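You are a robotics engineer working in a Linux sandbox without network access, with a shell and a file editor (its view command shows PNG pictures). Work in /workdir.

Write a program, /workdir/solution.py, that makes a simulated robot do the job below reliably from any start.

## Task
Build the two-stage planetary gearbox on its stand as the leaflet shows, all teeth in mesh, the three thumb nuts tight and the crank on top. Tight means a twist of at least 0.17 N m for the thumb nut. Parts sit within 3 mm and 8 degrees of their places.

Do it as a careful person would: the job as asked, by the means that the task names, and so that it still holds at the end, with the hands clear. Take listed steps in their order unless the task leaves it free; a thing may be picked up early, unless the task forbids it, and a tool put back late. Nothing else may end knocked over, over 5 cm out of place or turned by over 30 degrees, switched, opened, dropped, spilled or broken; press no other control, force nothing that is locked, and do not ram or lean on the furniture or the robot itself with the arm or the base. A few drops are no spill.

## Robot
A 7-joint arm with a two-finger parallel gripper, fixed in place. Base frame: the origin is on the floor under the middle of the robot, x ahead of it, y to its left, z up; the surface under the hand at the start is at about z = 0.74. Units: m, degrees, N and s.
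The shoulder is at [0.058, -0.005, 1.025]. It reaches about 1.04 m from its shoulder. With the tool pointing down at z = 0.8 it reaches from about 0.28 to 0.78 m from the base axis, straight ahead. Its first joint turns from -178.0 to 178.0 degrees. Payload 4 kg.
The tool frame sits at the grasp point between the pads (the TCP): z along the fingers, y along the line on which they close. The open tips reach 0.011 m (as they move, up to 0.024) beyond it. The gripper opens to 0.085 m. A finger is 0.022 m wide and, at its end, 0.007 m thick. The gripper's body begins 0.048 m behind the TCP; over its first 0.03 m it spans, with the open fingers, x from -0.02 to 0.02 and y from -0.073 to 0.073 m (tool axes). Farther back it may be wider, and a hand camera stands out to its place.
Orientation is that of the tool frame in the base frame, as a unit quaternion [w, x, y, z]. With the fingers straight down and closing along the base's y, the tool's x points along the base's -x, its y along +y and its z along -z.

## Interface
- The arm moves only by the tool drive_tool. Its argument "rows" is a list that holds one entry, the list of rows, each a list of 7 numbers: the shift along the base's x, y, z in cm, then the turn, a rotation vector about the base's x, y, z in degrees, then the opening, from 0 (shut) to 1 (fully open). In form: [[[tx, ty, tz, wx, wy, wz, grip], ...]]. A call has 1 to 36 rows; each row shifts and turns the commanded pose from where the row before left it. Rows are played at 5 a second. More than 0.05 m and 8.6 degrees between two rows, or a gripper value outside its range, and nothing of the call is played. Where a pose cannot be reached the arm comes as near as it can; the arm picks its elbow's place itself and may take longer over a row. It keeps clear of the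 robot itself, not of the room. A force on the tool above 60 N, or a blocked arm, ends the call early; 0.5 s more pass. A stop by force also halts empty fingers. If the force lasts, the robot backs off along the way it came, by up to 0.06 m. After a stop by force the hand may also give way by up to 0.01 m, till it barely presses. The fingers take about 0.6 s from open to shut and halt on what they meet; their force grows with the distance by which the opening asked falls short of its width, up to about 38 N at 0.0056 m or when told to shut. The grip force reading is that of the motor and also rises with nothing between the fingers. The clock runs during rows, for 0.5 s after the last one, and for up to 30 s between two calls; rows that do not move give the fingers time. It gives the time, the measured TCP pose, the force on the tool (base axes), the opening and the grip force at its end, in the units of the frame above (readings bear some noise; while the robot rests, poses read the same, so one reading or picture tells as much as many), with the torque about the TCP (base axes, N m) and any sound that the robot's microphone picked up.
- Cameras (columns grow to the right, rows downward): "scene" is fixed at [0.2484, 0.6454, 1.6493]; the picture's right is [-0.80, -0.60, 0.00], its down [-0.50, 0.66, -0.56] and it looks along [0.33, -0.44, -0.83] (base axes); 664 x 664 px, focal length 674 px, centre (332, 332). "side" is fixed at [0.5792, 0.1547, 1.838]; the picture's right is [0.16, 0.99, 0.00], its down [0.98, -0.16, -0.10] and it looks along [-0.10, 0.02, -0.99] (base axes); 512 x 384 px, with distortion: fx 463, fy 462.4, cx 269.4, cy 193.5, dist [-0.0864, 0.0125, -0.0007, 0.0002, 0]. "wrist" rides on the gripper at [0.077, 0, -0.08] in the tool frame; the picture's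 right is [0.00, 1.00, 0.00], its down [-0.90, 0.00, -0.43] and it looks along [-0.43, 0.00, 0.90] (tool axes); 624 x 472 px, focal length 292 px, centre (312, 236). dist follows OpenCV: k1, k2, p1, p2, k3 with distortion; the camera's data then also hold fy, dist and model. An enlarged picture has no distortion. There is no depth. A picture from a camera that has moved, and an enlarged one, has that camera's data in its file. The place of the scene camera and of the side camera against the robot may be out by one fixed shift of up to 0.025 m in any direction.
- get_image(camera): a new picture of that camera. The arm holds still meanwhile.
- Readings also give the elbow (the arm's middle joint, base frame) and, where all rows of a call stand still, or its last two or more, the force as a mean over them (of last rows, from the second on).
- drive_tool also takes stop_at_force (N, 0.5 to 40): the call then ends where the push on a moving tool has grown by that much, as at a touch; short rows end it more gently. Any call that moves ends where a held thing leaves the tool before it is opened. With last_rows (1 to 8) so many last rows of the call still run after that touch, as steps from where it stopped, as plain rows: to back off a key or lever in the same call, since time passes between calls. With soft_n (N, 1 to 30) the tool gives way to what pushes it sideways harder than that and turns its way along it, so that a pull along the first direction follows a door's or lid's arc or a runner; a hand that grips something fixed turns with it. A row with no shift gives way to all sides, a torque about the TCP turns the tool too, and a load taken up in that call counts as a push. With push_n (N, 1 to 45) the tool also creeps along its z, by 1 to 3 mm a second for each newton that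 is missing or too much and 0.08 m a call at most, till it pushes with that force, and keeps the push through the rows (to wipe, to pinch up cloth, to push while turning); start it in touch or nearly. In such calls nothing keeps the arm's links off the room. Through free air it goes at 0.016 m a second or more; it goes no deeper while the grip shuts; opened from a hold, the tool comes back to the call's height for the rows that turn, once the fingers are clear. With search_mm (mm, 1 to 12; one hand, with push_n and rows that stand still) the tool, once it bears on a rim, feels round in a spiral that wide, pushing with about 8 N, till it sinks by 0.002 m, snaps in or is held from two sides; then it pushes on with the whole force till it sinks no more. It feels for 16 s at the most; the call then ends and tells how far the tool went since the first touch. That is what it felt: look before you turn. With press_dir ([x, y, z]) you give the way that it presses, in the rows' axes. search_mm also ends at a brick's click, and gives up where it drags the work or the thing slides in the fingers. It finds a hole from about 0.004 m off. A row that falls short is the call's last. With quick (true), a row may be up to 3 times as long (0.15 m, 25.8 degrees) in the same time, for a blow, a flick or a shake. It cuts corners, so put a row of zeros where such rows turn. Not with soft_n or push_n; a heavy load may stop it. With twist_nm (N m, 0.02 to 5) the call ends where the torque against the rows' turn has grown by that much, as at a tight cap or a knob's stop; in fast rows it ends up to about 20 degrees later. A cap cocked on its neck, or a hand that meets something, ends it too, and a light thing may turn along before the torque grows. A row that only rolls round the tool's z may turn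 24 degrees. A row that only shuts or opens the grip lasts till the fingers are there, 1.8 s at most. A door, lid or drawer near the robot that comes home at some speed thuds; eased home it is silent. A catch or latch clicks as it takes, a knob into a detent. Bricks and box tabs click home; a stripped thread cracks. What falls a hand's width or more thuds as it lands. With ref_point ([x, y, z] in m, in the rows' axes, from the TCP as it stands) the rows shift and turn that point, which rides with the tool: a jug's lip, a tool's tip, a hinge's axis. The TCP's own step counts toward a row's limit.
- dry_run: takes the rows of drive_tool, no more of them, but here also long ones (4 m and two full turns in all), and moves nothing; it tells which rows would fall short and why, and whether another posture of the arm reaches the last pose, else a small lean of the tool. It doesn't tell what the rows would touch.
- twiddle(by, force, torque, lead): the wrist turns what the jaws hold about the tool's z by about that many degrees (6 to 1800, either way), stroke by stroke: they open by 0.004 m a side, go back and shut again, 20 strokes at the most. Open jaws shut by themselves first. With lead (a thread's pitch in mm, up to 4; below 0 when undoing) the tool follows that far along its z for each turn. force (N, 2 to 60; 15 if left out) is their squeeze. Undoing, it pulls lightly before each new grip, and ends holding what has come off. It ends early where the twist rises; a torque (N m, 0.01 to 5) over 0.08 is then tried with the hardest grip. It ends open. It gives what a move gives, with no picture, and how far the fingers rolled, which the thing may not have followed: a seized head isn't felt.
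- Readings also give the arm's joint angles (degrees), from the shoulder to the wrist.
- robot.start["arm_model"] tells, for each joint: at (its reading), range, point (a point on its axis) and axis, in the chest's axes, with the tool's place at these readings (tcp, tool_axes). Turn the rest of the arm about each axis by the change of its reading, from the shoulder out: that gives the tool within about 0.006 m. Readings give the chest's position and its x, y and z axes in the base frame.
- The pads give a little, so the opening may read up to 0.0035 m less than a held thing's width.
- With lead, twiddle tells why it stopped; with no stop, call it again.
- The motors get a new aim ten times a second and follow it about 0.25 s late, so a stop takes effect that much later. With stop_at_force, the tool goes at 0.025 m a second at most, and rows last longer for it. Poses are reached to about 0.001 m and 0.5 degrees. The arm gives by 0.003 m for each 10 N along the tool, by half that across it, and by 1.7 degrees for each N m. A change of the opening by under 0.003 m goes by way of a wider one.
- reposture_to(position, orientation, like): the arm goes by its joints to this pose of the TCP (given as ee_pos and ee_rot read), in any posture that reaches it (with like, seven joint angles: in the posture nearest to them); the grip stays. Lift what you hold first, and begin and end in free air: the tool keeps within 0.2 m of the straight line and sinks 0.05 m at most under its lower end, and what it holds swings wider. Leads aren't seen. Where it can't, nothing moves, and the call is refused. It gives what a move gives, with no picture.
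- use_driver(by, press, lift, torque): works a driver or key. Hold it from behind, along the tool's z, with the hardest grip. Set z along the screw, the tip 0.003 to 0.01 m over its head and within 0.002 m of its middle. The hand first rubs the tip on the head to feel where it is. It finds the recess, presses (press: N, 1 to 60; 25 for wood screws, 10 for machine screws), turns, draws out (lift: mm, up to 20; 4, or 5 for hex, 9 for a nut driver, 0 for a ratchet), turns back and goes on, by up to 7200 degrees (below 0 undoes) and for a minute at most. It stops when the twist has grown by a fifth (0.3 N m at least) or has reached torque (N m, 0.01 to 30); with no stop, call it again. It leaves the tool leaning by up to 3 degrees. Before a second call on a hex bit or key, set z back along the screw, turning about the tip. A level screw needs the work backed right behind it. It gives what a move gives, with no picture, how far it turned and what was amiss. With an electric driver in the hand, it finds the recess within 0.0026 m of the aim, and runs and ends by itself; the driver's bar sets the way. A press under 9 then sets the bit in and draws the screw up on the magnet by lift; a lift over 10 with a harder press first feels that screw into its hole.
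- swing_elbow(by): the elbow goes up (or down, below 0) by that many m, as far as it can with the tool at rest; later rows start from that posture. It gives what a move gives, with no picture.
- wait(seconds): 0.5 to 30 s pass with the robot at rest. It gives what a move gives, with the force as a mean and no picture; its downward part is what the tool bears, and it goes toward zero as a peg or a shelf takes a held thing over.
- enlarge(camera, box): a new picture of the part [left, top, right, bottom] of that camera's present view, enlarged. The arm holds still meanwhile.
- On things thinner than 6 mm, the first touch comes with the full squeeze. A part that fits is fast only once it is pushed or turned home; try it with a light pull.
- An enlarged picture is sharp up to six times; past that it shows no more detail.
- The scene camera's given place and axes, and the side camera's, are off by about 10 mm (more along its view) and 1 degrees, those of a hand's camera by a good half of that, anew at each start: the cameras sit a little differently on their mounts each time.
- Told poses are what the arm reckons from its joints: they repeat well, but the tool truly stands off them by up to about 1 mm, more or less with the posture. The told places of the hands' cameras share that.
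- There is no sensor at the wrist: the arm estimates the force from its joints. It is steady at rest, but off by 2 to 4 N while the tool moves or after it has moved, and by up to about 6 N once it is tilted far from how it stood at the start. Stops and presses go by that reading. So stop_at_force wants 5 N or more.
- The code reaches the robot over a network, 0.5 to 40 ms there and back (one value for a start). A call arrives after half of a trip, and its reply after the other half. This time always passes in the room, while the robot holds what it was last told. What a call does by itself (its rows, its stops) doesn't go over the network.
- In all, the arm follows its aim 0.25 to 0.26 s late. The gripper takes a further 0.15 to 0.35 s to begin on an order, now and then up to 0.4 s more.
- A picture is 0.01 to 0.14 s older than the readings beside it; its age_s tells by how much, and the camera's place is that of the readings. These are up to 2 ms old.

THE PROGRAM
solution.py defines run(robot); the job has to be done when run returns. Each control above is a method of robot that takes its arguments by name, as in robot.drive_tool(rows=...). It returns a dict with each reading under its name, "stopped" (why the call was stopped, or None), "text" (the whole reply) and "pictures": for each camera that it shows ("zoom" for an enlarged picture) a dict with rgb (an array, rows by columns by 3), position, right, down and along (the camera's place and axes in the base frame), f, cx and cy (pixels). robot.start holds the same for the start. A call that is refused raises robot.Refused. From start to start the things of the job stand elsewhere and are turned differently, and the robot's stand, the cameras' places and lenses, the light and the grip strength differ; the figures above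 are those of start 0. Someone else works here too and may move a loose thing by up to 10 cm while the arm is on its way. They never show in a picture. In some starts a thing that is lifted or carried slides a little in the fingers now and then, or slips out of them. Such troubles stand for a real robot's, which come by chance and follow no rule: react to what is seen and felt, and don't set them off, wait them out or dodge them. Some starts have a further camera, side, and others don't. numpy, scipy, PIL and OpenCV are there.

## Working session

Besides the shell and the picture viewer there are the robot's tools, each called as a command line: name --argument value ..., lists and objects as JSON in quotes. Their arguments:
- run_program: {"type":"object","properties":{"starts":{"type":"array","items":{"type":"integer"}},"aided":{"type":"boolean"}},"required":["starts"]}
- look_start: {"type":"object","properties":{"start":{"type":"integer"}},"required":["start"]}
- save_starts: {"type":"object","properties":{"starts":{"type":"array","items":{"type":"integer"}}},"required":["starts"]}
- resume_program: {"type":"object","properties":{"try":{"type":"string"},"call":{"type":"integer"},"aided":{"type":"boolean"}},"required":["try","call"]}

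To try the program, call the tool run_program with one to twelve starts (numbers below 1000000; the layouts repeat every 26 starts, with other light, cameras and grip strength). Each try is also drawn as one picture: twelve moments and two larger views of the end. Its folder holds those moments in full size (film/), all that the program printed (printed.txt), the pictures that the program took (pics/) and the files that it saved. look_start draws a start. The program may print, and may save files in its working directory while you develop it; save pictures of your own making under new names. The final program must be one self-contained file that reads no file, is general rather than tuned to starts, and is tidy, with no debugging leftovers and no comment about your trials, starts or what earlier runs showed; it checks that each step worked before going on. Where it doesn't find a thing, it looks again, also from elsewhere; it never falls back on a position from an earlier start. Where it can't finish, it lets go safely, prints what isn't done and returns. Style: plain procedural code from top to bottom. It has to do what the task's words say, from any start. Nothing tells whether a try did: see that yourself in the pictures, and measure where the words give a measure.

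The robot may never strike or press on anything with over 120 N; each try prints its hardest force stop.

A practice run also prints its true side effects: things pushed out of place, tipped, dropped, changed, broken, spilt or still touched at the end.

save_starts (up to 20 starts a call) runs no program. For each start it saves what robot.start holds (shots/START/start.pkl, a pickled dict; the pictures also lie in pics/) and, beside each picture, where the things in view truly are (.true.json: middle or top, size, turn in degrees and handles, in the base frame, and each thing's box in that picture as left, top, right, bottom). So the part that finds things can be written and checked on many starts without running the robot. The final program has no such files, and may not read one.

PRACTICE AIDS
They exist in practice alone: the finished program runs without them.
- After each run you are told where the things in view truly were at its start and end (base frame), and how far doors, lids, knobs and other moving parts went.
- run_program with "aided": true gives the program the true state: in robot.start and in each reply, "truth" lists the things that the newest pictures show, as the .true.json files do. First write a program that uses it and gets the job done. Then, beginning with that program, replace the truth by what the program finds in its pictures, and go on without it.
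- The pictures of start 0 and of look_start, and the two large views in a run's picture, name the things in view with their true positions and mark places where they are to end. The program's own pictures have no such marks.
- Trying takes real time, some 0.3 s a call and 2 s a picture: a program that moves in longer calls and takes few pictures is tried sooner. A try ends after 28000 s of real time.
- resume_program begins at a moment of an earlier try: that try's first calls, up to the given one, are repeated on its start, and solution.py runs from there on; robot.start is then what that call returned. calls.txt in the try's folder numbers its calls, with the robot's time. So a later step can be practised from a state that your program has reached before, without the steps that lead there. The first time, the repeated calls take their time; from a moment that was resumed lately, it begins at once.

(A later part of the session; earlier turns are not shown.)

```bash
cd /workdir && cat src/d_find.py src/e_stray.py
```

```text
# ---------------------------------------------------------------- finding the stand

def find_disc(view, level):
    """Where a picture shows the stand's solid blue disc, or None."""
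    grid = np.stack(np.meshgrid(np.arange(-200, 1000, 2.0), np.arange(-900, 900, 2.0), [level]), axis=-1)[:, :, 0]
    pixels = project(view, grid)
    red, green, blue = np.moveaxis(sample(view["rgb"], pixels), 2, 0)
    mask = (blue > 1.4 * red + 10) & (blue > 1.3 * green) & in_picture(view, pixels)
    radius = 2 * np.hypot(*np.mgrid[-25:26, -25:26])
    kernel = 1.0 * (radius < 38) - ((radius > 43) & (radius < 50))
    score = cv2.filter2D(np.float32(mask), -1, kernel / (radius < 38).sum())
    return grid[np.unravel_index(score.argmax(), score.shape)] if score.max() > 0.62 else None


def stand_sightings(level):
    """Rough places of the stand: from the first pictures, then from looks around the table."""
    for name in ("scene", "wrist", "side"):
        if name in arm["robot"].start["pictures"]:
            yield find_disc(make_view(arm["robot"].start["pictures"][name]), level)
    for direction in (0, 40, -40):
        move(chain(pose(yaw=direction), pose(450, 0, level + 320, pitch=-20)), rest=2)
        yield find_disc(look(), level)


def find_stand():
    """Sets a first pose of the stand, from a picture taken right above it."""
    level = 740 - TABLE
    for place in stand_sightings(level):
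        if place is None:
            continue
        outward = bearing(place - arm["shoulder"])
        move(aim_camera(place, 340, outward + np.sign(present_roll()) * 70, 0), rest=2)
        view = look(place, 290)
        place = find_disc(view, level)
        if place is not None:
            score, where = locate(view, "stand", pose(*place, outward), 10, 60, slack=(9, 9, 9, 0.5, 0.5, 9))
            dev_fit("stand", view, "stand", where, score)  # DEV
            if score > 0.45:
                cell["stand"] = pose(*where[0], heading(where[1]))
                cell["leaflet"] = chain(cell["stand"], pose(115, -20, TABLE))
                return True
    return False


def calibrate():
    """Looks at the stand from many sides, to find both its pose and how the camera sits on the hand."""
    first = cell["stand"]
    outward = bearing(first[0] - arm["shoulder"])
    side = np.sign(present_roll())
    views, matches, found = [], [], np.zeros(10)

    def solved(x):
        return nudged(pose(), x[:6]), nudged(first, np.r_[x[6:9], 0, 0, x[9]])

    def mounted(view, x):
        return dict(view, pose=chain(view["told"], solved(x)[0]))

    def errors(x):
        return np.concatenate([edge_errors(mounted(v, x), solved(x)[1], m) for v, m in zip(views, matches)])

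    def solve(x):
        weights = np.concatenate([m["weights"] for m in matches]) * 0.05
        for scale in (30, 5, 1):
            x = robust_fit(errors, weights, x, [6] * 3 + [0.7] * 3 + [20] * 3 + [3], scale)
        arm["mount"], cell["stand"] = solved(x)
        return x

    for turn, tilt, distance in ((140, 0, 240), (80, -25, 240), (70, 25, 250), (0, 0, 230), (0, 30, 260),
                                 (-70, 25, 250), (-80, -25, 240), (-140, 0, 240)):
        target = cell["stand"][0] + 15 * UP
        where = viewpoint(target, distance, outward + side * turn, (tilt, tilt / 2, 0), 14)
        if where is None or travel(where):
            continue
        view = look(target, 185)
        doubt = 14 if len(views) < 4 else 5
        score, seen = locate(view, "stand", cell["stand"], doubt, 1, slack=(9, 9, 9, 1, 1, 3), rise=doubt / 2)
        dev_fit("cal", view, "stand", seen, score)  # DEV
        if score > 0.6:
            views.append(view)
            matches.append(match_edges(view, "stand", seen, 1.5))
            found = solve(found)
    log("calibration", found, "median", np.median(np.abs(errors(found))), cell["stand"][0], heading(cell["stand"][1]))  # DEV
    return len(views) >= 5 and np.median(np.abs(errors(found))) < 1.0


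def find_leaflet():
    """Finds where the leaflet stands, for the hand to keep clear of it."""
    guess = chain(cell["stand"], pose(122, -25, TABLE))
    for turn in (0, 40, -40):
        where = viewpoint(guess[0], 400, heading(guess[1]) + turn, (30, 20, 40))
        if where is not None and not travel(where):
            view = look()
            score, seen = locate(view, "leaflet", guess, 48, 5, slack=(9, 9, 1, 0.2, 2, 3))
            dev_fit("leaflet", view, "leaflet", seen, score)  # DEV
            if score > 0.5:
                cell["leaflet"] = seen
                return


# ---------------------------------------------------------------- finding the parts

NEEDED = {"carrier": 2, "ring": 2, "planet": 6, "sun": 2, "spacer": 3, "nut": 3, "crank": 1}
COLOUR = {"carrier": "white", "ring": "blue", "planet": "red", "sun": "yellow", "spacer": "dark",
          "nut": "yellow", "crank": "orange"}
# The radii between which an upright part shows its colour, and the least share that it fills there.
PATCHES = {"blue": (46, 57, 0.4), "orange": (0, 36, 0.15), "red": (0, 15, 0.3), "yellow": (0, 13, 0.3),
           "white": (8, 30, 0.15), "dark": (0, 8, 0.33)}


def on_plate(points):
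    x, y, _ = np.moveaxis(apply(inverse(cell["stand"]), points), -1, 0)
    return (np.abs(x - 1) < 91) & (np.abs(y) < 105)


def ground_level(point):
    return cell["stand"][0][2] - 4.7 if on_plate(point) else table_level()


def body(thing):
    return apply(thing["pose"], models[thing["kind"]]["cloud"])


def fixed_things():
    return cell["built"] + [{"kind": "stand", "pose": cell["stand"]}]


def forget(part):
    cell["loose"] = [p for p in cell["loose"] if p is not part]


def count(kind):
    return sum(p["kind"] == kind for p in cell["loose"] + cell["built"] + in_hand())


def cover(view, clouds, margin):
    """The pixels that clouds of points cover, with a margin in mm."""
    mask = np.zeros(view["rgb"].shape[:2], np.uint8)
    for points in clouds:
        radius = int(np.ceil((margin + 1) * pixels_per_mm(view, points.mean(axis=0))))
        for pixel in np.clip(project(view, points), -9999, 9999):
            cv2.circle(mask, (int(pixel[0]), int(pixel[1])), radius, 1, -1)
    return mask


def taken_up(view, clouds):
    """The pixels that show the fingers, the leaflet or the given clouds."""
    mask = np.float32(np.isfinite(view["fingers"]) | cover(view, clouds, 1.5))
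    card = apply(cell["leaflet"], [(150 * h, y, 262 * h) for h in (0, 0.3, 1) for y in (-212, 212)])
    card = card[(card - view["pose"][0]) @ view["pose"][1][:, 2] > 20]
    if len(card) > 2:
        cv2.fillConvexPoly(mask, cv2.convexHull(np.int32(np.clip(project(view, card), -9999, 9999))), 1.0)
    return mask


def colour_masks(rgb, scale):
    """Where each colour shows in a picture with scale pixels to the mm, in which the table is plain grey."""
    def disc(size):
        return cv2.getStructuringElement(cv2.MORPH_ELLIPSE, (int(size * scale / 2) * 2 + 1,) * 2)

    hue, saturation, value = np.moveaxis(cv2.cvtColor(np.float32(rgb), cv2.COLOR_RGB2HSV), -1, 0)
    hue, coloured = wrap(hue), (saturation > 0.3) & (value > 0.2)
    plain = cv2.dilate(np.uint8(coloured & (value > 0.3)), disc(7)) == 0
    return {"blue": coloured & (np.abs(hue + 130) < 25) & (saturation > 0.42),
            "red": coloured & (np.abs(hue + 3) < 13), "orange": coloured & (np.abs(hue - 17) < 8),
            "yellow": coloured & (np.abs(hue - 47) < 20),
            "white": ~coloured & (value > 1.17 * cv2.morphologyEx(value, cv2.MORPH_OPEN, disc(31))),
            "dark": plain & (value < 0.68 * np.minimum(1.1, cv2.morphologyEx(value, cv2.MORPH_CLOSE, disc(31))))}


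def colour_maps(view):
    """A map of the table in steps of 1 mm, and for each colour where the picture shows it unexplained."""
    corners = back_project(view, np.array([[0, 0], [624, 0], [0, 472], [624, 472]]), table_level())
    corners = np.clip(corners[:, :2], view["pose"][0][:2] - 400, view["pose"][0][:2] + 400)
    x, y = (np.arange(low, high) for low, high in zip(corners.min(axis=0), corners.max(axis=0)))
    grid = np.stack(np.meshgrid(x, y, [table_level() + 9]), axis=-1)[:, :, 0]
    grid[on_plate(grid), 2] = cell["stand"][0][2] + 4
    pixels = project(view, grid)
    depth, across, _ = np.moveaxis(apply(inverse(cell["stand"]), grid), -1, 0)
    shown = in_picture(view, pixels) & (np.abs(depth) < 330) & (np.abs(across) < 600)
    shown &= sample(taken_up(view, map(body, cell["loose"] + cell["built"] + in_hand())), pixels) < 0.5
    rgb, table = sample(view["rgb"], pixels), shown & ~on_plate(grid)
    if table.sum() > 20000 or "grey" not in cell:
        cell["grey"] = np.median(rgb[table], axis=0)
    return grid, {colour: np.float32(mask & shown) for colour, mask in colour_masks(rgb / cell["grey"], 1).items()}


def well_seen(view, part, others=()):
    return in_sight(view, body(part), others).mean() > 0.75


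def spot_parts(view):
    """The upright parts that a picture shows beside the known ones."""
    grid, maps = colour_maps(view)
    pixels, found = project(view, grid), []
    for colour, (inner, outer, share) in PATCHES.items():
        radius = np.hypot(*np.mgrid[-outer - 12:outer + 13, -outer - 12:outer + 13])
        inside, outside = (radius >= inner) & (radius <= outer), np.abs(radius - outer - 9) < 3
        kernel = np.float32(inside / inside.sum() - (colour in ("white", "dark")) * outside / outside.sum())
        for _ in range(10):
            filled = cv2.filter2D(maps[colour], -1, kernel, borderType=cv2.BORDER_CONSTANT)
            filled = cv2.GaussianBlur(filled, (0, 0), 2)
            if filled.max() < share:
                break
            place = grid[np.unravel_index(filled.argmax(), filled.shape)]
            guess = pose(place[0], place[1], ground_level(place))
            score, where, kind = max(((*locate(view, kind, guess, 16 if outer > 20 else 8, 180), kind)
                                      for kind in COLOUR if COLOUR[kind] == colour), key=lambda fit: fit[0])
            dev_fit("spot", view, kind, where, score, quiet=True)  # DEV
            maps[colour][np.linalg.norm(grid - place, axis=-1) < outer + 4] = 0
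            part = {"kind": kind, "pose": pose(*where[0][:2], ground_level(place), heading(where[1]))}
            if score > 0.66 and well_seen(view, part):
                found.append(part)
                taken = sample(cover(view, [body(part)], 2), pixels) > 0
                for mask in maps.values():
                    mask[taken] = 0
    return found


def note_parts(view):
    """Brings the list of loose parts up to date with a picture."""
    for part in cell["loose"]:
        if well_seen(view, part, fixed_things() + in_hand()):
            if refine([view], part["kind"], part["pose"], (3, 3, 1, 0.2, 0.2, 5), 3)[0] < 0.45:
                log("GONE", part["kind"], part["pose"][0])  # DEV
                forget(part)
    for part in spot_parts(view):
        cell["loose"] = [p for p in cell["loose"] if np.linalg.norm(p["pose"][0] - part["pose"][0]) > 12] + [part]


def look_over(point, turn=0.0):
    """Notes the upright parts around a point of the table; gives the picture, or None."""
    where = viewpoint(point, 330, heading(cell["stand"][1]) + turn, (10, 20, 30, 40, 50), 12)
    if where is None or travel(where):
        return None
    view = look(point, 290)
    note_parts(view)
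    return view


def survey_points():
    """Points all over the table, in three rounds, each with a turn of the camera."""
    rounds = ((0, ((20, -170), (110, -350), (-120, -340), (-120, -110), (-120, 110), (-120, 330), (110, 330), (20, 170))),
              (70, ((160, 250), (0, 430), (-90, 220), (-150, 0), (0, 0), (-90, -220), (0, -470), (160, -260))),
              (-70, ((170, -450), (0, -280), (-180, -480), (-200, -200), (-200, 200), (-180, 450), (0, 280), (170, 450))))
    return [(apply(cell["stand"], [x, y, TABLE]), turn) for turn, points in rounds for x, y in points]


def survey():
    """Looks over the table, and again from elsewhere, until all parts are found."""
    for point, turn in survey_points():
        if any(count(kind) < needed for kind, needed in NEEDED.items()):
            look_over(point, turn)


# ---------------------------------------------------------------- finding a part that has fallen

def stain(view, kind):
    """Where a picture shows a kind's colour although no known thing accounts for it."""
    colour, scale = COLOUR[kind], pixels_per_mm(view, back_project(view, [312, 236], table_level()))
    small = cv2.resize(view["rgb"], None, fx=min(1, 1.5 / scale), fy=min(1, 1.5 / scale), interpolation=cv2.INTER_AREA)
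    mask = cv2.resize(np.float32(colour_masks(small / cell["grey"], min(scale, 1.5))[colour]), view["rgb"].shape[1::-1])
    clouds = [body(p) for p in cell["loose"] + cell["built"] if COLOUR[p["kind"]] == colour]
    if colour == "blue":
        stand = models["stand"]["cloud"]
        clouds.append(apply(cell["stand"], stand[(stand[:, 2] > -4) & (stand[:, 2] < 9)]))
    return mask * (1 - taken_up(view, clouds))


def stain_places(view, kind):
    """Points of the table behind the largest stains of a kind's colour."""
    mask, places = stain(view, kind), []
    for _ in range(2):
        size = 0.4 * models[kind]["span"] * pixels_per_mm(view, back_project(view, [312, 236], table_level()))
        filled = cv2.GaussianBlur(mask, (0, 0), size, borderType=cv2.BORDER_CONSTANT)
        if filled.max() > 0.12:
            pixel = np.unravel_index(filled.argmax(), filled.shape)[::-1]
            place = back_project(view, pixel, table_level() + 10)
            places.append(back_project(view, pixel, ground_level(place) + (30 if on_plate(place) else 10)))
            cv2.circle(mask, tuple(map(int, pixel)), int(4 * size), 0, -1)
    return places


def stain_middle(views, masks, kind, point):
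    """The middle of the space near a point that all pictures show in the part's colour."""
    span = models[kind]["span"]
    across, heights = spread(span + 50, 3), np.arange(table_level(), table_level() + 115, 3)
    space = np.stack(np.meshgrid(point[0] + across, point[1] + across, heights), axis=-1)
    filled = np.ones(space.shape[:3])
    for view, mask in zip(views, masks):
        filled *= sample(mask, project(view, space).reshape(len(across), -1, 2)).reshape(filled.shape)
    filled[on_plate(space) & (space[..., 2] < cell["stand"][0][2] - 4)] = 0
    middle = space[np.unravel_index(gaussian_filter(filled, span / 7, mode="constant").argmax(), filled.shape)]
    for _ in range(3):
        weights = filled * (np.linalg.norm(space - middle, axis=-1) < 1.2 * span) + 1e-12
        middle = (space * weights[..., None]).sum(axis=(0, 1, 2)) / weights.sum()
    return middle


def attitudes(kind):
    """Orientations spread over all the ways in which a part may lie."""
    period = {"sun": 30}.get(kind, SYMMETRY[kind])
    spins = [0] if kind == "spacer" else np.arange(0, period, 7.5)
    found = []
    for tilt in range(0, 91 if kind in EITHER_WAY_UP else 181, 15):
        for way in np.linspace(0, 360, max(1, round(24 * np.sin(np.radians(tilt)))), endpoint=False):
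            found += [rotation(rot_z(way)[:, 0] * tilt) @ rot_z(spin) for spin in spins]
    return found


def fit_any_way(views, kind, point, seeds=()):
    """The score and the pose of a part that lies near a point in any way."""
    model, others = models[kind], fixed_things()
    masks = []
    for view in views:
        # What the built parts hide may or may not have the colour.
        hidden = np.maximum(cover(view, map(body, cell["built"]), 0), np.isfinite(view["fingers"]))
        mask = np.maximum(stain(view, kind), np.float32(0.3 * hidden + 0.02))
        masks.append(cv2.GaussianBlur(mask, (0, 0), 1.2 * pixels_per_mm(view, point)))
    middle = stain_middle(views, masks, kind, point)
    points = model["cloud"][np.linspace(0, len(model["cloud"]) - 1, 80).astype(int)]
    shifts = shift_grid(model["span"] / 8, *[model["span"] / 8] * 3)

    def colour_fit(where):
        moved = apply(where, points) + shifts[:, None]
        fills = sum(sample(mask, project(view, moved)).mean(axis=1) for view, mask in zip(views, masks))
        return fills.max() / len(views), shifted(where, shifts[fills.argmax()])

    guesses = sorted((colour_fit((middle - R @ model["middle"], R)) for R in attitudes(kind)), key=lambda fit: -fit[0])
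    guesses = [where for _, where in guesses[:400]]
    guesses = rank_poses(views, kind, guesses, shift_grid(1.5, 3, 3, 3), 1.5, most=100)[:25]
    guesses = rank_poses(views, kind, guesses, shift_grid(1.5, 4.5, 4.5, 4.5), 1.5, others)[:8] + list(seeds)
    fits = []
    for where in guesses:
        for reach in (4, 2):
            score, where = refine(views, kind, where, (9, 9, 9, 15, 15, 15), reach, others)
        log("      option", score, colour_fit(where)[0], where[0], where[1][:, 2])  # DEV
        fits.append((score * min(1, colour_fit(where)[0] / 0.35), where))
    score, where = max(fits, key=lambda fit: fit[0])
    return score, hexagon_checked(views, where) if kind == "sun" else right_way_up(kind, where)


def right_way_up(kind, where):
    """The same pose with z upward, for a part that is the same either way up."""
    if kind in EITHER_WAY_UP and where[1][2, 2] < 0:
        return chain(where, (models[kind]["height"] * UP, rotation([180, 0, 0])))
    return where


def examine(kind, point, seeds=()):
    """Looks at a point from several sides, and notes the part that lies there if it finds one."""
    views, outward, side = [], bearing(point - arm["shoulder"]), np.copysign(1, present_roll())
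    for turn, tilts in ((100, (0, 10, 20, 35)), (0, (0, 10, 20, 35)), (0, (40, 50, 30)), (-100, (0, 10, 20, 35))):
        where = viewpoint(point, 240, outward + side * turn, tilts, 22)
        if where is not None and not travel(where):
            views.append(look(point, 2 * models[kind]["span"] + 110))
    if len(views) < 2:
        return False
    score, where = fit_any_way(views, kind, point, seeds)
    for view in views:  # DEV
        dev_fit("stray", view, kind, where, score, fixed_things())  # DEV
    if score > 0.55:
        if np.linalg.norm(lean(where[1])) < 3 and abs(where[0][2] - ground_level(where[0])) < 2:
            where = pose(*where[0][:2], ground_level(where[0]), heading(where[1]))
        cell["loose"].append({"kind": kind, "pose": where})
    return score > 0.55


def search(kind, near):
    """Looks for a part that has fallen or been moved: first near a point, then all over the table."""
    arm["opening"] = 1.0
    near = np.array([near[0], near[1], ground_level(near)])
    for point, turn in [(near, 0), (near, 100)] + survey_points():
        known = [p for p in cell["loose"] if p["kind"] == kind]
        view = look_over(point, turn)
        for part in cell["loose"]:
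            if part["kind"] == kind and not any(part is p for p in known):
                forget(part)
                if examine(kind, body(part).mean(axis=0), [part["pose"]]) and count(kind) >= NEEDED[kind]:
                    return True
        for place in stain_places(view, kind) if view else []:
            if examine(kind, place) and count(kind) >= NEEDED[kind]:
                return True
    return False
```

```bash
cd /workdir && cat src/f_handle.py src/g_build.py
```

```text
# ---------------------------------------------------------------- taking parts up

# The width between the pads, and the height of the finger tips over the part's underside.
GRIPS = {"planet": (15, 12.5), "sun": (14, 22.8), "spacer": (15, 6), "nut": (24.5, 5),
         "carrier": (14, 1.5), "ring": (14.6, 1.5), "crank": (26, 1.5)}
APPROACH = 60.0


def grip_places(kind):
    """Where the fingers may close on a part, as poses in its frame."""
    if kind == "carrier":
        return [chain(pose(yaw=a), pose(24.5, yaw=turn)) for a in STUDS for turn in (0, 180)]
    if kind == "ring":
        return [chain(pose(yaw=a + b), pose(49.7, yaw=turn)) for a in STUDS for b in (-30, 30) for turn in (-90, 90)]
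    return [pose(yaw=a) for a in range(0, 360, {"sun": 60, "crank": 180}.get(kind, 15))]


def grip_pose(kind, place, tilt, offset):
    """The hand's pose in the part's frame; a tilted hand has the pads' lowest corner on the part."""
    gap, height = GRIPS[kind]
    corner = pose(offset - 11 * (1 - tilt / 45), 0, height, pitch=-tilt)
    return chain(place, corner, pose(11, 0, finger_tip(gap)))


def backed_off(where, distance):
    return chain(where, pose(z=distance))


def plan_grip(part):
    """The easiest way to take a part, upright if that is within reach and has room; or None."""
    kind, tree, options = part["kind"], obstacles(part), []
    for tilt in (0, 15, 25, 35, 45, 52):
        for place in grip_places(kind):
            for offset in (0, -5, 5) if kind in ("spacer", "nut") and tilt == 0 else (0,):
                grip = grip_pose(kind, place, tilt, offset)
                goal = chain(part["pose"], grip)
                if all(usable(p) for p in (goal, backed_off(goal, APPROACH), shifted(goal, APPROACH * UP))):
                    effort = abs(roll(goal) - present_roll()) / 30 + abs(roll(goal)) / 30
                    options.append((tilt + 40 * (tilt > 0) + abs(offset) + effort, grip, goal, tilt))
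    best = None
    for effort, grip, goal, tilt in sorted(options, key=lambda option: option[0]):
        if best and effort > best["cost"]:
            break
        track = [backed_off(goal, d) for d in (0, 7, 15, 25, 40, APPROACH)] + [shifted(goal, d * UP) for d in (20, 50)]
        for spare in (10, 6):
            room = clearance(tree, track, GRIPS[kind][0] + spare)
            cost = effort + 10 - spare + 3 * max(0, 7 - room) + 10 * max(0, 3 - room)
            if room > 0.5 and (not best or cost < best["cost"]):
                best = {"part": part, "grip": grip, "gap": GRIPS[kind][0] + spare, "cost": cost}
                best["tilt"] = tilt  # DEV
                best["room"] = room  # DEV
    return best


def holding():
    """Whether the part is still between the fingers."""
    if arm["held"] and not -5 < width() - GRIPS[arm["held"]["kind"]][0] < 3:
        log("LOST", arm["held"]["kind"], width(), hand()[0])  # DEV
        dev_lost()  # DEV
        arm["held"] = None
    return arm["held"] is not None


def close_on(part, goal):
    """Lowers the open fingers around a part and shuts them; tells whether they hold it."""
    kind, opening = part["kind"], arm["opening"]
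    stopped = move(backed_off(goal, models[kind]["height"] - GRIPS[kind][1] + 8), 15)
    if not (stopped or move(goal, 4, rest=0, stop_at_force=8)):
        log("   at grip", apply(inverse(goal), hand()[0]), turn_between(goal[1], hand()[1]))  # DEV
        where = chain(inverse(hand()), part["pose"])
        where[0][1] = apply(inverse(goal), part["pose"][0])[1]
        set_fingers(0)
        arm["held"] = {"kind": kind, "pose": where}
        log("   gripped", width(), arm["reading"]["contact_force"])  # DEV
        if holding():
            return True
        set_fingers(85 * opening)
    move(backed_off(goal, APPROACH), 15)
    return False


def pick(plan):
    """Takes a close look at a part, grips it and lifts it."""
    part, kind = plan["part"], plan["part"]["kind"]
    arm["opening"] = plan["gap"] / 85
    if travel(backed_off(chain(part["pose"], plan["grip"]), APPROACH)):
        return False
    view = look(part["pose"][0] + 8 * UP, 2 * models[kind]["span"] + 36)
    score, seen = locate(view, kind, part["pose"], 8, 12, slack=(5, 5, 0.3, 0.05, 0.05, 10), rise=1)
    dev_fit("close", view, kind, seen, score)  # DEV
    log("   moved", seen[0] - part["pose"][0], "level", seen[0][2] - ground_level(seen[0]))  # DEV
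    if score > 0.65:
        seen = hexagon_checked([view], seen) if kind == "sun" else seen
        shift = np.linalg.norm(seen[0] - part["pose"][0])
        turn = np.linalg.norm(turn_between(seen[1], part["pose"][1]))
        part["pose"] = pose(*seen[0], heading(seen[1]))
        if shift > 5 or turn > 15:
            return False
        if close_on(part, chain(part["pose"], plan["grip"])):
            forget(part)
            lift(APPROACH)
            if holding():
                return True
    forget(part)
    look_over(part["pose"][0])
    return False


def measure_held(view):
    """Finds how the part sits between the fingers now: as it was gripped, unless it shows to have slid."""
    kind, before = arm["held"]["kind"], arm["held"]["pose"]
    view = seen_from(hand(), view)
    pads = 3 - finger_tip(width())
    tipped = [chain(pose(z=pads, pitch=a), pose(z=-pads), before) for a in spread(24, 4)]
    near = best_match(view, kind, [before], shift_grid(0.4, 3, 1.6), 0.4)[1]
    far = best_match(view, kind, tipped, shift_grid(0.8, 10, 1, 8), 0.8)[1]
    score, seen = max((refine([view], kind, guess, (5, 2, 5, 2, 5, 5), 1.2) for guess in (near, far)),
                      key=lambda fit: fit[0])
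    log("   free", score, seen[0] - before[0], turn_between(before[1], seen[1]))  # DEV
    if abs(seen[0][2] - before[0][2]) < 1.5 and seen[1][:, 2] @ before[1][:, 2] > np.cos(np.radians(2.5)):
        score, seen = refine([view], kind, near, (1, 1, 0.15, 0.5, 0.5, 3), 0.8)
    dev_fit("held", view, kind, seen, score)  # DEV
    log("   in hand", seen[0] - before[0], turn_between(before[1], seen[1]))  # DEV
    if score > 0.5:
        arm["held"]["pose"] = seen


def sits_well():
    """Whether the held part is upright, at the right height and, if it is a nut, in the middle."""
    kind, where = arm["held"]["kind"], arm["held"]["pose"]
    gap, height = GRIPS[kind]
    tips = apply(inverse(where), [0, 0, -finger_tip(gap)])
    return (np.linalg.norm(lean(where[1])) < 3 and -1.5 < tips[2] - height < 3
            and (kind != "nut" or np.hypot(*tips[:2]) < 2))


def hand_for(place):
    """The hand's pose that has the held part at this place."""
    return chain(place, inverse(arm["held"]["pose"]))


def best_turn(place, period, rise, tree):
    """Of the turns of a place that come to the same, the one that the hand reaches with most room."""
    gap, options = GRIPS[arm["held"]["kind"]][0] + 6, []
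    for turn in np.arange(0, 360, period):
        goal = hand_for(turned(place, turn))
        if usable(goal, 5) and usable(shifted(goal, rise * UP), 5):
            room = clearance(tree, [shifted(goal, d * UP) for d in np.arange(0, rise, 8)], gap)
            effort = abs(roll(goal) - present_roll()) / 60 + abs(roll(goal)) / 60
            options.append((effort + 4 * max(0, 8 - room), room, turn))
    return min(options) if options else (np.inf, -np.inf, 0)


def let_go(rise):
    """Opens the fingers a little and draws them up."""
    set_fingers(GRIPS[arm["held"]["kind"]][0] + 6)
    arm["held"] = None
    lift(rise)


def free_places(kind, near=None):
    """Places on the table, nearest first, where a part has room and the upright hand reaches it."""
    tree, size = obstacles(), models[kind]["span"]
    x, y = (g.ravel() for g in np.meshgrid(np.arange(-240, 80, 15.0), np.arange(-480, 480, 15.0)))
    points = apply(cell["stand"], np.c_[x, y, np.full(len(x), TABLE)])
    room = tree.query(points + 10 * UP)[0] - size
    near = hand()[0] if near is None else near
    points = [(np.linalg.norm(p - near) + 15 * max(0, 35 - r), *p) for p, r in zip(points, room)
              if r > 8 and not on_plate(p) and cv2.pointPolygonTest(cell["field"], (p[0], p[1]), True) > size / 2
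              and in_reach(pose(*(p + (APPROACH + 50) * UP)), 45)]
    return [pose(*p[1:]) for p in sorted(points)]


def set_aside():
    """Stands the held part on a free place of the table."""
    kind = arm["held"]["kind"]
    for place in free_places(kind)[:1]:
        look_over(place[0])
    if not holding():
        return False
    tree = obstacles()
    for place in free_places(kind, place[0])[:60]:
        _, room, turn = best_turn(place, 20, APPROACH, tree)
        if room > 7:
            place = turned(place, turn)
            break
    else:
        return False
    log("set aside at", apply(inverse(cell["stand"]), place[0]))  # DEV
    if travel(shifted(hand_for(place), 30 * UP)) or not holding():
        return False
    measure_held(look(in_hand()[0]["pose"][0] + 8 * UP, 2 * models[kind]["span"] + 30))
    move(shifted(hand_for(place), 7 * UP), 15, rest=0)
    move(shifted(hand_for(place), -0.5 * UP), 2, rest=0, stop_at_force=6)
    if not holding():
        return False
    cell["loose"].append({"kind": kind, "pose": place})
    let_go(APPROACH)
    return True


def fetch(kind):
    """Gets a part of this kind into the upright hand; one that is out of its reach is first brought nearer."""
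    for _ in range(8):
        plans = [plan for plan in (plan_grip(p) for p in cell["loose"] if p["kind"] == kind) if plan]
        if not plans:
            cell["loose"] = [p for p in cell["loose"] if p["kind"] != kind]
            if not survey(lambda: any(p["kind"] == kind for p in cell["loose"])):
                return False
            continue
        plan = min(plans, key=lambda option: option["cost"])
        log("PICK", kind, apply(inverse(cell["stand"]), plan["part"]["pose"][0]), "tilt", plan["tilt"], "gap", plan["gap"], "room", plan["room"], "cost", plan["cost"])  # DEV
        if pick(plan):
            if sits_well():
                return True
            set_aside()
    return False


# ---------------------------------------------------------------- building

NUT_TRAVEL = 7.0        # from the start of the thread to the ring
# N m for each round of turning: well over what is asked, as the wrist's estimate is rough,
# and less in the last rounds, as a weak grip slips before it gets there.
NUT_TORQUES = (0.38, 0.38, 0.38, 0.38, 0.32, 0.28, 0.25, 0.25)


def leaflet_steps():
    """Each part in the leaflet's order: its place in the stand frame, the tip it goes over and its symmetry."""
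    def step(kind, radius, angle, z, yaw, tip, period):
        return {"kind": kind, "tip": tip, "period": period, "place": pose(*(rot_z(angle)[:2, 0] * radius), z, yaw)}

    steps = []
    for carrier, ring, sun in ((0, 8, 7.5), (29, 37.8, 37.35)):
        steps.append(step("carrier", 0, 0, carrier, 60, AXLE_TIP, 120))
        steps.append(step("ring", 0, 0, ring, 0, STUD_TIP, 120))
        steps += [step("planet", PIN_CIRCLE, a + 60, carrier + 7.5, 15, carrier + PIN_TIP, 30) for a in STUDS]
        steps.append(step("sun", 0, 0, sun, 0, AXLE_TIP, 60))
        steps += [step("nut" if carrier else "spacer", STUD_CIRCLE, a, ring + 9.8, 0, STUD_TIP, 15) for a in STUDS]
    return steps + [step("crank", 0, 0, 58.85, -90, AXLE_TIP, 360)]


def last_built(kind):
    return next((p for p in reversed(cell["built"]) if p["kind"] == kind), None)


def turned_by(part):
    """How far a built part is turned from the leaflet's picture."""
    step = part["step"]
    return wrap(heading(part["pose"][1]) - heading(cell["stand"][1] @ step["place"][1]), step["period"])


def anchor(view):
    """Shifts a view so that it shows the stand at its known place; gives the arm's error in this posture."""
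    others = cell["built"] + in_hand()
    score, seen = locate(view, "stand", cell["stand"], 2.5, 0, others, (2, 2, 0.5, 0.02, 0.02, 0.1))
    dev_fit("base", view, "stand", seen, score, others)  # DEV
    error = seen[0] - cell["stand"][0] if score > 0.6 else np.zeros(3)
    log("   stand off", error)  # DEV
    view["pose"] = shifted(view["pose"], -error)
    return error


def all_but(part):
    return [p for p in cell["built"] if p is not part] + in_hand() + [{"kind": "stand", "pose": cell["stand"]}]


def follow(view, part):
    """Updates the pose of a built part that has play, if enough of it shows."""
    kind, others = part["kind"], all_but(part)
    if len(visible_edges(view, models[kind], part["pose"], others)[0]) > 100:
        score, seen = locate(view, kind, part["pose"], 1.5, 4, others, (1, 1, 0.15, 0.3, 0.3, 3))
        dev_fit("follow", view, kind, seen, score, others)  # DEV
        if score > 0.65:
            part["pose"] = hexagon_checked([view], seen) if kind == "sun" else seen


def seat(step):
    """Where a part has to go as things stand now, and by how much it has to be turned to mesh."""
    place, kind, phase = chain(cell["stand"], step["place"]), step["kind"], 0.0
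    carrier, sun = last_built("carrier"), last_built("sun")
    if kind == "planet":
        pins = apply(carrier["pose"], [(*rot_z(a)[:2, 0] * PIN_CIRCLE, PIN_TIP - 4) for a in STUDS])
        place[0][:2] = pins[np.linalg.norm(pins - place[0], axis=1).argmin(), :2]
        phase = wrap(-2 * turned_by(carrier), 30)
    elif kind == "sun":
        phase = wrap(4 * turned_by(carrier), 60)
    elif kind in ("carrier", "crank") and sun:
        phase = turned_by(sun)
    return place, phase


def thread_on(step):
    """Lowers the held part over its pin and onto its place; a nut only as far as its thread."""
    kind = step["kind"]
    place = seat(step)[0]
    entry = step["tip"] - step["place"][0][2]
    depth, force = (NUT_TRAVEL - 1, 6) if kind == "nut" else (0, 12)
    above = max(AXLE_TIP + 14 - step["place"][0][2], entry + 25)
    _, room, turn = best_turn(place, step["period"], above, obstacles())
    goal = hand_for(turned(place, turn))
    log("PLACE", kind, "room", room, "roll", roll(goal), "heading", wrap(heading(goal[1]) - heading(cell["stand"][1])))  # DEV
    if np.isinf(room) or travel(shifted(goal, above * UP)):
        return False
    for x, y, twist in ((0, 0, 0), (0, 0, 0), (1, 0, 9), (-0.5, 0.9, -9), (-0.5, -0.9, 15)):
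        if holding() and abs(hand()[0][2] - goal[0][2] - entry - 25) > 3:
            move(shifted(goal, (entry + 25) * UP), 12)
        if not holding():
            return False
        view = look(place[0] + (entry + 15) * UP, 170 if kind == "ring" else 120)
        measure_held(view)
        if not sits_well():
            break
        error = anchor(view)
        if kind in ("planet", "sun"):
            follow(view, last_built("carrier"))
        place, phase = seat(step)
        place = turned(shifted(place, error + [x, y, 0]), turn)
        phase += 0 if kind == "ring" else twist
        goal = hand_for(turned(place, phase))
        move(shifted(goal, (entry + 3) * UP), 12)
        log("   above", hand()[0] - goal[0], turn_between(goal[1], hand()[1]), "phase", phase, arm["reading"]["contact_force"])  # DEV
        if not (holding() and move(shifted(goal, (entry - 5) * UP), 2, rest=0, stop_at_force=force)) and holding():
            move(shifted(goal, depth * UP), 1 if kind == "nut" else 3, rest=0, stop_at_force=force)
        log("   down", hand()[0] - goal[0], turn_between(goal[1], hand()[1]), arm["reading"]["contact_force"], arm["reading"]["ft_torque"])  # DEV
        if holding() and hand()[0][2] - goal[0][2] < depth + 2.5:
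            if kind in ("sun", "carrier", "crank") and abs(phase) > 1.5:
                move(hand_for(place), rest=0, swing=3, twist_nm=0.3)
            return holding()
    lift(goal[0][2] + above - hand()[0][2])
    return False


def height_over_seat(view, part):
    """How high above its place a part on its pin shows to be; infinite if it doesn't show there."""
    kind, others = part["kind"], all_but(part)
    place = chain(cell["stand"], part["step"]["place"])[0]
    guess = pose(*part["pose"][0][:2], place[2] + 9, heading(part["pose"][1]))
    guesses = [turned(guess, a) for a in spread({"nut": 12, "spacer": 0, "ring": 0}.get(kind, 6), 3)]
    found = best_match(view, kind, guesses, shift_grid(0.6, 1.2, 1.2, 11), 0.6, others)[1]
    score, seen = refine([view], kind, found, (1, 1, 2, 0.5, 0.5, 5), 1.0, others)
    dev_fit("built", view, kind, seen, score, others)  # DEV
    log("SEATED", kind, score, apply(inverse(cell["stand"]), seen[0]) - part["step"]["place"][0], "lean", np.linalg.norm(lean(seen[1])))  # DEV
    if score < 0.6:
        return np.inf
    part["pose"] = seen
    return seen[0][2] - place[2]


def screw_down(part):
    """Turns a nut down its stud until it is tight."""
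    arm["held"] = None
    for torque in NUT_TORQUES:
        stopped = call("twiddle", by=1800, lead=1.0, torque=torque)["stopped"]
        arm.update(aim=hand(), opening=width() / 85)
        view = look(part["pose"][0] + 8 * UP, 100)
        error = anchor(view)
        height = height_over_seat(view, part)
        if np.isinf(height):
            return False
        stud = chain(cell["stand"], part["step"]["place"])[0] + error
        move(pose(*(stud + (height + GRIPS["nut"][1] + finger_tip(GRIPS["nut"][0])) * UP), heading(hand()[1])), 5)
        if stopped and height < 2.5:
            return True
    return False


def install(step):
    """Fetches a part, fits it and looks whether it sits; tries anew if it doesn't."""
    kind = step["kind"]
    for _ in range(6):
        if not (holding() or fetch(kind)):
            return False
        if not thread_on(step):
            if holding():
                set_aside()
            continue
        part, grip = dict(in_hand()[0], step=step), inverse(arm["held"]["pose"])
        cell["built"].append(part)
        clear = max(45, AXLE_TIP + 12 - step["place"][0][2] - GRIPS[kind][1])
        if kind == "nut":
            tight = screw_down(part)
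            lift(clear)
            return tight
        let_go(clear)
        view = look(part["pose"][0] + 8 * UP, 170 if kind == "ring" else 120)
        anchor(view)
        height = height_over_seat(view, part)
        if height < 3.5:
            part["pose"][0][2] -= height
            follow(view, last_built("carrier") if kind == "planet" else part)
            log("   turned", turned_by(part), turned_by(last_built("carrier")))  # DEV
            return True
        cell["built"].pop()
        if np.isfinite(height) and close_on(part, chain(part["pose"], grip)):
            lift(AXLE_TIP + 14 - step["place"][0][2], 6)
    return False
```

```bash
cd /workdir && cat src/w_run.py src/dev.py mk.py off.py t6.py; cat src/x_nut.py src/x_build.py
```

```text
# ---------------------------------------------------------------- the job

def prepare():
    """Finds the stand, the leaflet and the parts."""
    if not (find_stand() and (calibrate() or calibrate())):
        return False
    find_leaflet()
    survey(lambda: all(count(kind) >= needed for kind, needed in NEEDED.items()))
    log("survey", {k: count(k) for k in NEEDED})  # DEV
    corners = apply(cell["stand"], [(x, y, 0) for x in (-90, 90) for y in (-105, 105)])
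    places = [*corners, *(part["pose"][0] for part in cell["loose"])]
    cell["field"] = cv2.convexHull(np.float32(places)[:, :2].copy())
    dev_checkpoint("survey")  # DEV
    return True


def withdraw():
    """Puts down what the hand still holds, and takes the hand clear of the work."""
    if holding():
        set_aside()
    travel(chain(cell["stand"], pose(-120, 0, 220, -90)))


def run(robot):
    models.update({kind: make_model(solids) for kind, solids in shapes().items()})
    cell.update(loose=[], built=[])
    start_arm(robot)
    steps = leaflet_steps()
    try:
        if prepare():
            while steps and install(steps[0]):
                dev_checkpoint(steps[0]["kind"])  # DEV
                steps.pop(0)
            withdraw()
    except robot.Refused as refusal:
        print("The robot refused a call:", refusal)
    print("Not done: " + ", ".join(step["kind"] for step in steps) if steps else "The gearbox is built.")

import os, pickle, sys, time, traceback, base64
np.set_printoptions(precision=2, suppress=True, linewidth=220)
DEV = {"calls": 0, "views": 0, "log": None, "t0": time.time()}
def log(*a):
    if DEV["log"] is None: DEV["log"] = open("log.txt", "w")
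    t = arm.get("reading", {}).get("time_s", 0)
    print(f"[{DEV['calls']} {t}]", *[round(float(x), 2) if isinstance(x, (float, np.floating)) else x for x in a], file=DEV["log"], flush=True)
def dev_call(control, arguments, reply):
    DEV["calls"] += 1
    extra = [l for l in reply["text"].split("\n") if l.split(":")[0] not in ("time_s", "ee_pos", "ee_rot", "contact_force", "ft_torque", "width", "gripper_force", "joint angles", "elbow", "chest position", "chest axes", "joints allow a turn about the tool's z of") and not l.startswith("mean force")]
    if control not in ("enlarge", "get_image") and (reply["stopped"] or extra):
        log("   !", control, {k: v for k, v in arguments.items() if k != "rows"}, " | ".join(extra)[:400], reply.get("ee_pos"), reply.get("contact_force"), reply.get("width"))
    if "ee_pos" in reply:
        with open("trace.txt", "a") as f: print(DEV["calls"], control, reply["time_s"], reply["ee_pos"], reply["ee_rot"], reply["contact_force"], reply["ft_torque"], reply["width"], reply["joint angles"], file=f)
def dev_view(view, picture):
    DEV["views"] += 1; view["n"] = DEV["calls"]
    pickle.dump({"pic": {k: v for k, v in picture.items() if k != "rgb"}, "arm": {k: (v if k != "lens" else {"f": v["f"], "centre": v["centre"]}) for k, v in arm.items() if k not in ("robot", "reading")},
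                 "reading": {k: v for k, v in arm["reading"].items() if k != "pictures"}, "cell": cell}, open(f"v{DEV['calls']:04d}.pkl", "wb"))
def draw(view, items):
    im = np.ascontiguousarray(np.clip(view["rgb"], 0, 255).astype(np.uint8)[:, :, ::-1])
    for kind, where, others in items:
        pts, _ = visible_edges(view, models[kind], where, others)
        for u in project(view, apply(where, pts)): cv2.circle(im, tuple(int(v) for v in u * 16), 8, (0, 255, 0), -1, cv2.LINE_AA, 4)
    return im
def dev_fit(tag, view, kind, where, score, others=(), quiet=False):
    if quiet and score < 0.5: return
    im = draw(view, [(kind, where, others)])
    cv2.putText(im, f"{view.get('n')} {tag} {kind} {score:.2f}", (5, 18), 0, 0.6, (255, 0, 255), 2)
    DEV["fits"] = DEV.get("fits", 0) + 1
    cv2.imwrite(f"f{view.get('n', 0):04d}_{DEV['fits']}_{tag}_{kind}.jpg", im, [1, 85])
    log("  fit", tag, kind, score, where[0], "yaw", heading(where[1]), "lean", lean(where[1])[:2])
def dev_checkpoint(tag):
    pickle.dump({"arm": {k: v for k, v in arm.items() if k not in ("robot", "reading", "lens")}, "lens": {"f": arm["lens"]["f"], "centre": arm["lens"]["centre"]}, "cell": cell, "calls": DEV["calls"]}, open(f"ck{DEV['calls']:04d}.pkl", "wb"))
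    log("CHECKPOINT", tag, "real", round(time.time() - DEV["t0"]), "cpu", round(time.process_time()))
def dev_restore(robot, blob):
    d = pickle.loads(base64.b64decode(blob))
    arm.update(d["arm"], robot=robot, reading=robot.start, lens=dict(d["lens"], rgb=np.zeros((472, 624, 3), np.float32)))
    cell.update(d["cell"]); DEV["calls"] = d["calls"]

class DevStop(Exception): pass
def dev_lost():
    part = in_hand()[0]
    if part["pose"][0][2] < ground_level(part["pose"][0]) + 6: return
    arm["held"] = None
    log("DROPPED", part["kind"], apply(inverse(cell["stand"]), part["pose"][0]))
    dev_checkpoint("dropped")
    arm["opening"] = 1.0
    lift(50)
    point = np.r_[part["pose"][0][:2], table_level() + 20]
    for turn, d, size in ((0, 330, 330), (90, 260, 220), (-90, 260, 220), (180, 260, 220)):
        where = viewpoint(point, d, heading(cell["stand"][1]) + turn, (10, 20, 0, 30), 12)
        if where is not None and not travel(where): look(point, size)
    raise DevStop()
_run = run
def run(robot):
    try: _run(robot)
    except DevStop: print("stopped after a drop")
def dev_resume():
    global start_arm, prepare, leaflet_steps
    steps = leaflet_steps
    start_arm = lambda robot: dev_restore(robot, RESUME)
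    prepare = lambda: True
    leaflet_steps = lambda: steps()[len(cell["built"]):]
import sys,re,base64
# usage: mk.py final | mk.py dev main.py [checkpoint]
import glob
parts=sorted(glob.glob('src/[a-w]_*.py'))
src=''.join(open(f).read() for f in parts)
if sys.argv[1]=='final':
    src=''.join(l for l in src.splitlines(True) if not l.rstrip().endswith('# DEV'))
    src=src.rstrip()+'\n'
else:
    src+=open('src/dev.py').read()
    src+='\nRESUME = %r\n'%(base64.b64encode(open(sys.argv[3],'rb').read()) if len(sys.argv)>3 else None)
    src+='if RESUME: dev_resume()\n'
    if len(sys.argv)>2 and sys.argv[2]!='-': src+=open('src/'+sys.argv[2]).read()
open('solution.py' if sys.argv[1]!='lib' else 'lib.py','w').write(src)
# offline helpers
from lib import *
import lib, glob, json
from PIL import Image
models.update({kind: make_model(solids) for kind, solids in shapes().items()})
lib.log = lambda *a: print(*[round(float(x), 2) if isinstance(x, (float, np.floating)) else x for x in a]) if lib.VERBOSE else None
lib.VERBOSE = False
_fit = lib.dev_fit
lib.dev_fit = lambda *a, **k: None
_idx = {}
def load(run, n, state=True):
    d = pickle.load(open(f'{run}/v{n:04d}.pkl', 'rb'))
    if run not in _idx:
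        _idx[run] = [(f, json.load(open(f))) for f in sorted(glob.glob(f'{run}/pics/*.json')) if 'true' not in f]
    p = d['pic']
    def dist(j):
        j = j[1]
        return np.abs(np.array(j['position']) - p['position']).sum() * 100 + abs(j['f'] - p['f']) / 100 + abs(j['cx'] - p['cx']) / 100 + abs(j['cy'] - p['cy']) / 100 + abs(j.get('time_s', d['reading']['time_s']) - d['reading']['time_s'])
    f = min(_idx[run], key=dist)[0]
    pic = dict(p, rgb=np.array(Image.open(f[:-5] + '.png').convert('RGB')))
    arm.clear(); arm.update(d['arm'], reading=d['reading']); arm['lens'] = dict(arm['lens'], rgb=np.zeros((472, 624, 3), np.float32))
    if state: cell.clear(); cell.update(d['cell'])
    view = make_view(pic); view['told'] = view['pose']; view['pose'] = chain(view['told'], arm['mount'])
    view['fingers'] = finger_depths(view, width()); view['n'] = n; view['file'] = f[:-5] + '.png'
    return view
def views(run):
    return [int(f[-8:-4]) for f in sorted(glob.glob(f'{run}/v*.pkl'))]
NAMES = {'planet gear': 'planet', 'sun gear': 'sun', 'planet carrier': 'carrier', 'ring gear': 'ring', 'spacer': 'spacer', 'crank': 'crank'}
def truth(s):
    return [(NAMES[t['name']], np.array(t['centre']) * 1000, t['yaw']) for t in json.load(open(f'shots/{s % 26}/pics/000_scene.true.json'))['things'] if t['name'] in NAMES]
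from off import *
import sys,time
for run in sys.argv[1:]:
    s=int(run.split('start')[1]); T=truth(s)
    L=[l for l in open(run+'/log.txt')]
    a=int([l for l in L if 'fit leaflet' in l][-1].split()[0][1:]); b=int([l for l in L if 'CHECKPOINT survey' in l][0].split()[0][1:])
    loose=[]; t=time.time(); done=None
    lib.log=lambda *x: print('   ',*x) if x[0]=='GONE' else None
    for n in views(run):
        if not a<n<=b: continue
        v=load(run,n); cell['loose']=loose
        note_parts(v); loose=cell['loose']
        if done is None and all(count(k)>=m for k,m in NEEDED.items()): done=(n-a)//2
        near=lambda f,k,c: f['kind']==k and np.linalg.norm(f['pose'][0][:2]-c[:2])<(22 if k in('ring','carrier','crank') else 5)
        false=[(f['kind'],f['pose'][0].round()) for f in loose if f['kind']!='nut' and not any(near(f,k,c) for k,c,y in T)]
        if false: print(n,'false',false)
    print(run,'done after',done,{k:count(k) for k in NEEDED},'miss',[(k,c) for k,c,y in T if not any(near(f,k,c) for f in loose)],round(time.time()-t))


def nut_yaw(part, tag):
    view = look(part["pose"][0] + 12 * UP, 45)
    score, seen = locate(view, "nut", part["pose"], 1.5, 12, (), (0.3, 0.3, 2, 0.3, 0.3, 8), 4)
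    dev_fit("nut", view, "nut", seen, score, quiet=True)
    part["pose"] = pose(*seen[0], heading(seen[1]))
    return heading(seen[1])

def curve(part, n, step):
    set_fingers(0)
    play([(np.zeros(3), np.zeros(3))] * 2)
    log("CURVE base", heading(hand()[1]), arm["reading"]["ft_torque"], arm["reading"]["contact_force"], nut_yaw(part, ""))
    for i in range(n):
        play([(np.zeros(3), -step / 2 * UP)] * 2 + [(np.zeros(3), np.zeros(3))])
        log("CURVE", (i + 1) * step, heading(hand()[1]), arm["reading"]["ft_torque"], arm["reading"]["contact_force"], nut_yaw(part, ""))
    set_fingers(33)
    log("CURVE open", heading(hand()[1]), arm["reading"]["ft_torque"], nut_yaw(part, ""))

def run(robot):
    models.update({kind: make_model(solids) for kind, solids in shapes().items()})
    try:
        dev_restore(robot, RESUME)
        for index, torque in ((15, 0.25), (17, 0.45)):
            step = leaflet_steps()[index]
            fetch("nut")
            place = chain(cell["stand"], step["place"])
            entry = step["tip"] - step["place"][0][2]
            _, room, turn = best_turn(place, 15, 40, obstacles())
            goal = hand_for((place[0], rot_z(turn) @ place[1]))
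            travel(shifted(goal, (entry + 25) * UP))
            view = look(place[0] + (entry + 15) * UP, 120)
            measure_held(view)
            place, phase = seat(step, see_stand(view), view)
            goal = hand_for((place[0], rot_z(turn) @ place[1]))
            settle(shifted(goal, (entry + 3) * UP))
            slide(-12 * UP, 1, stop_at_force=6)
            log("touch", hand()[0] - goal[0], entry, arm["reading"]["contact_force"])
            part = dict(in_hand()[0], step=step)
            arm["held"] = None
            for i in range(6):
                r = call("twiddle", by=1800, lead=1.0, torque=torque)
                arm["opening"] = width() / 85
                part["pose"] = np.r_[place[0][:2], hand()[0][2] - goal[0][2] + place[0][2]], part["pose"][1]
                nut_yaw(part, "")
                log("at", hand()[0] - goal[0], heading(hand()[1]), "nut", part["pose"][0] - place[0])
                move(pose(*place[0][:2], part["pose"][0][2] + 5 + finger_tip(24.5), heading(hand()[1])))
                if i == 0 and index == 15: curve(part, 4, 4)
                if r["stopped"]: break
            curve(part, 24, 3)
            slide(45 * UP, 10)
            cell["built"].append(part)
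        step = leaflet_steps()[18]
        install(step)
    except Exception:
        log(traceback.format_exc()); print(traceback.format_exc()[-600:])


LAST = 15
def run(robot):
    models.update({kind: make_model(solids) for kind, solids in shapes().items()})
    try:
        if RESUME:
            dev_restore(robot, RESUME)
        else:
            cell.update(loose=[], built=[])
            start_arm(robot)
            log(find_stand())
            log(calibrate())
            find_leaflet()
            log("survey", survey(lambda: all(count(k) >= n for k, n in NEEDED.items())), {k: count(k) for k in NEEDED})
            corners = apply(cell["stand"], [(x, y, 0) for x in (-90, 90) for y in (-105, 105)])
            cell["field"] = cv2.convexHull(np.float32([p[:2] for p in [*corners, *(p["pose"][0] for p in cell["loose"])]]))
            dev_checkpoint('survey')
        for step in leaflet_steps()[len(cell["built"]):LAST]:
            if not install(step):
                print("failed", step["kind"]); break
            dev_checkpoint(step["kind"])
    except Exception:
        log(traceback.format_exc()); print(traceback.format_exc()[-600:])
```

```bash
cd /workdir && export OMP_NUM_THREADS=1 OPENBLAS_NUM_THREADS=1 && python3 mk.py lib && (timeout 500 python3 t6.py runs/012_start6 runs/012_start8 runs/012_start10 runs/012_start12 runs/012_start7 runs/012_start9 > tmp/t6a.txt 2>&1 &) ; for s in 9 27 28 30 34; do grep -E "DROPPED|LOST" runs/012_start$s/log.txt; ls runs/012_start$s/v*.pkl | tail -4 | tr '\n' ' '; echo; done
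```

```text
[57 107.8] LOST carrier 0.0 [589.6  21.1 838.2]
[57 107.8] DROPPED carrier [ 0.2   0.4  50.18]
runs/012_start9/v0060.pkl runs/012_start9/v0062.pkl runs/012_start9/v0064.pkl runs/012_start9/v0066.pkl 
[493 975.5] LOST nut 0.0 [384.5 210.5 828.9]
[493 975.5] DROPPED nut [-144.69  -90.36   37.17]
runs/012_start27/v0496.pkl runs/012_start27/v0498.pkl runs/012_start27/v0500.pkl runs/012_start27/v0502.pkl 
[70 134.8] LOST ring 0.0 [ 615.8 -111.   823.2]
[70 134.8] DROPPED ring [   5.06 -230.76   35.96]
runs/012_start28/v0073.pkl runs/012_start28/v0075.pkl runs/012_start28/v0077.pkl runs/012_start28/v0079.pkl 
[165 287.8] LOST spacer 0.0 [561.6 220.3 797.1]
[165 287.8] DROPPED spacer [ -0.67 149.35   6.69]
runs/012_start30/v0168.pkl runs/012_start30/v0170.pkl runs/012_start30/v0172.pkl runs/012_start30/v0174.pkl 
[68 133.4] LOST ring 4.5 [517.  -65.9 825.5]
[68 133.4] DROPPED ring [   0.89 -184.99   36.97]
runs/012_start34/v0071.pkl runs/012_start34/v0073.pkl runs/012_start34/v0075.pkl runs/012_start34/v0077.pkl 
```

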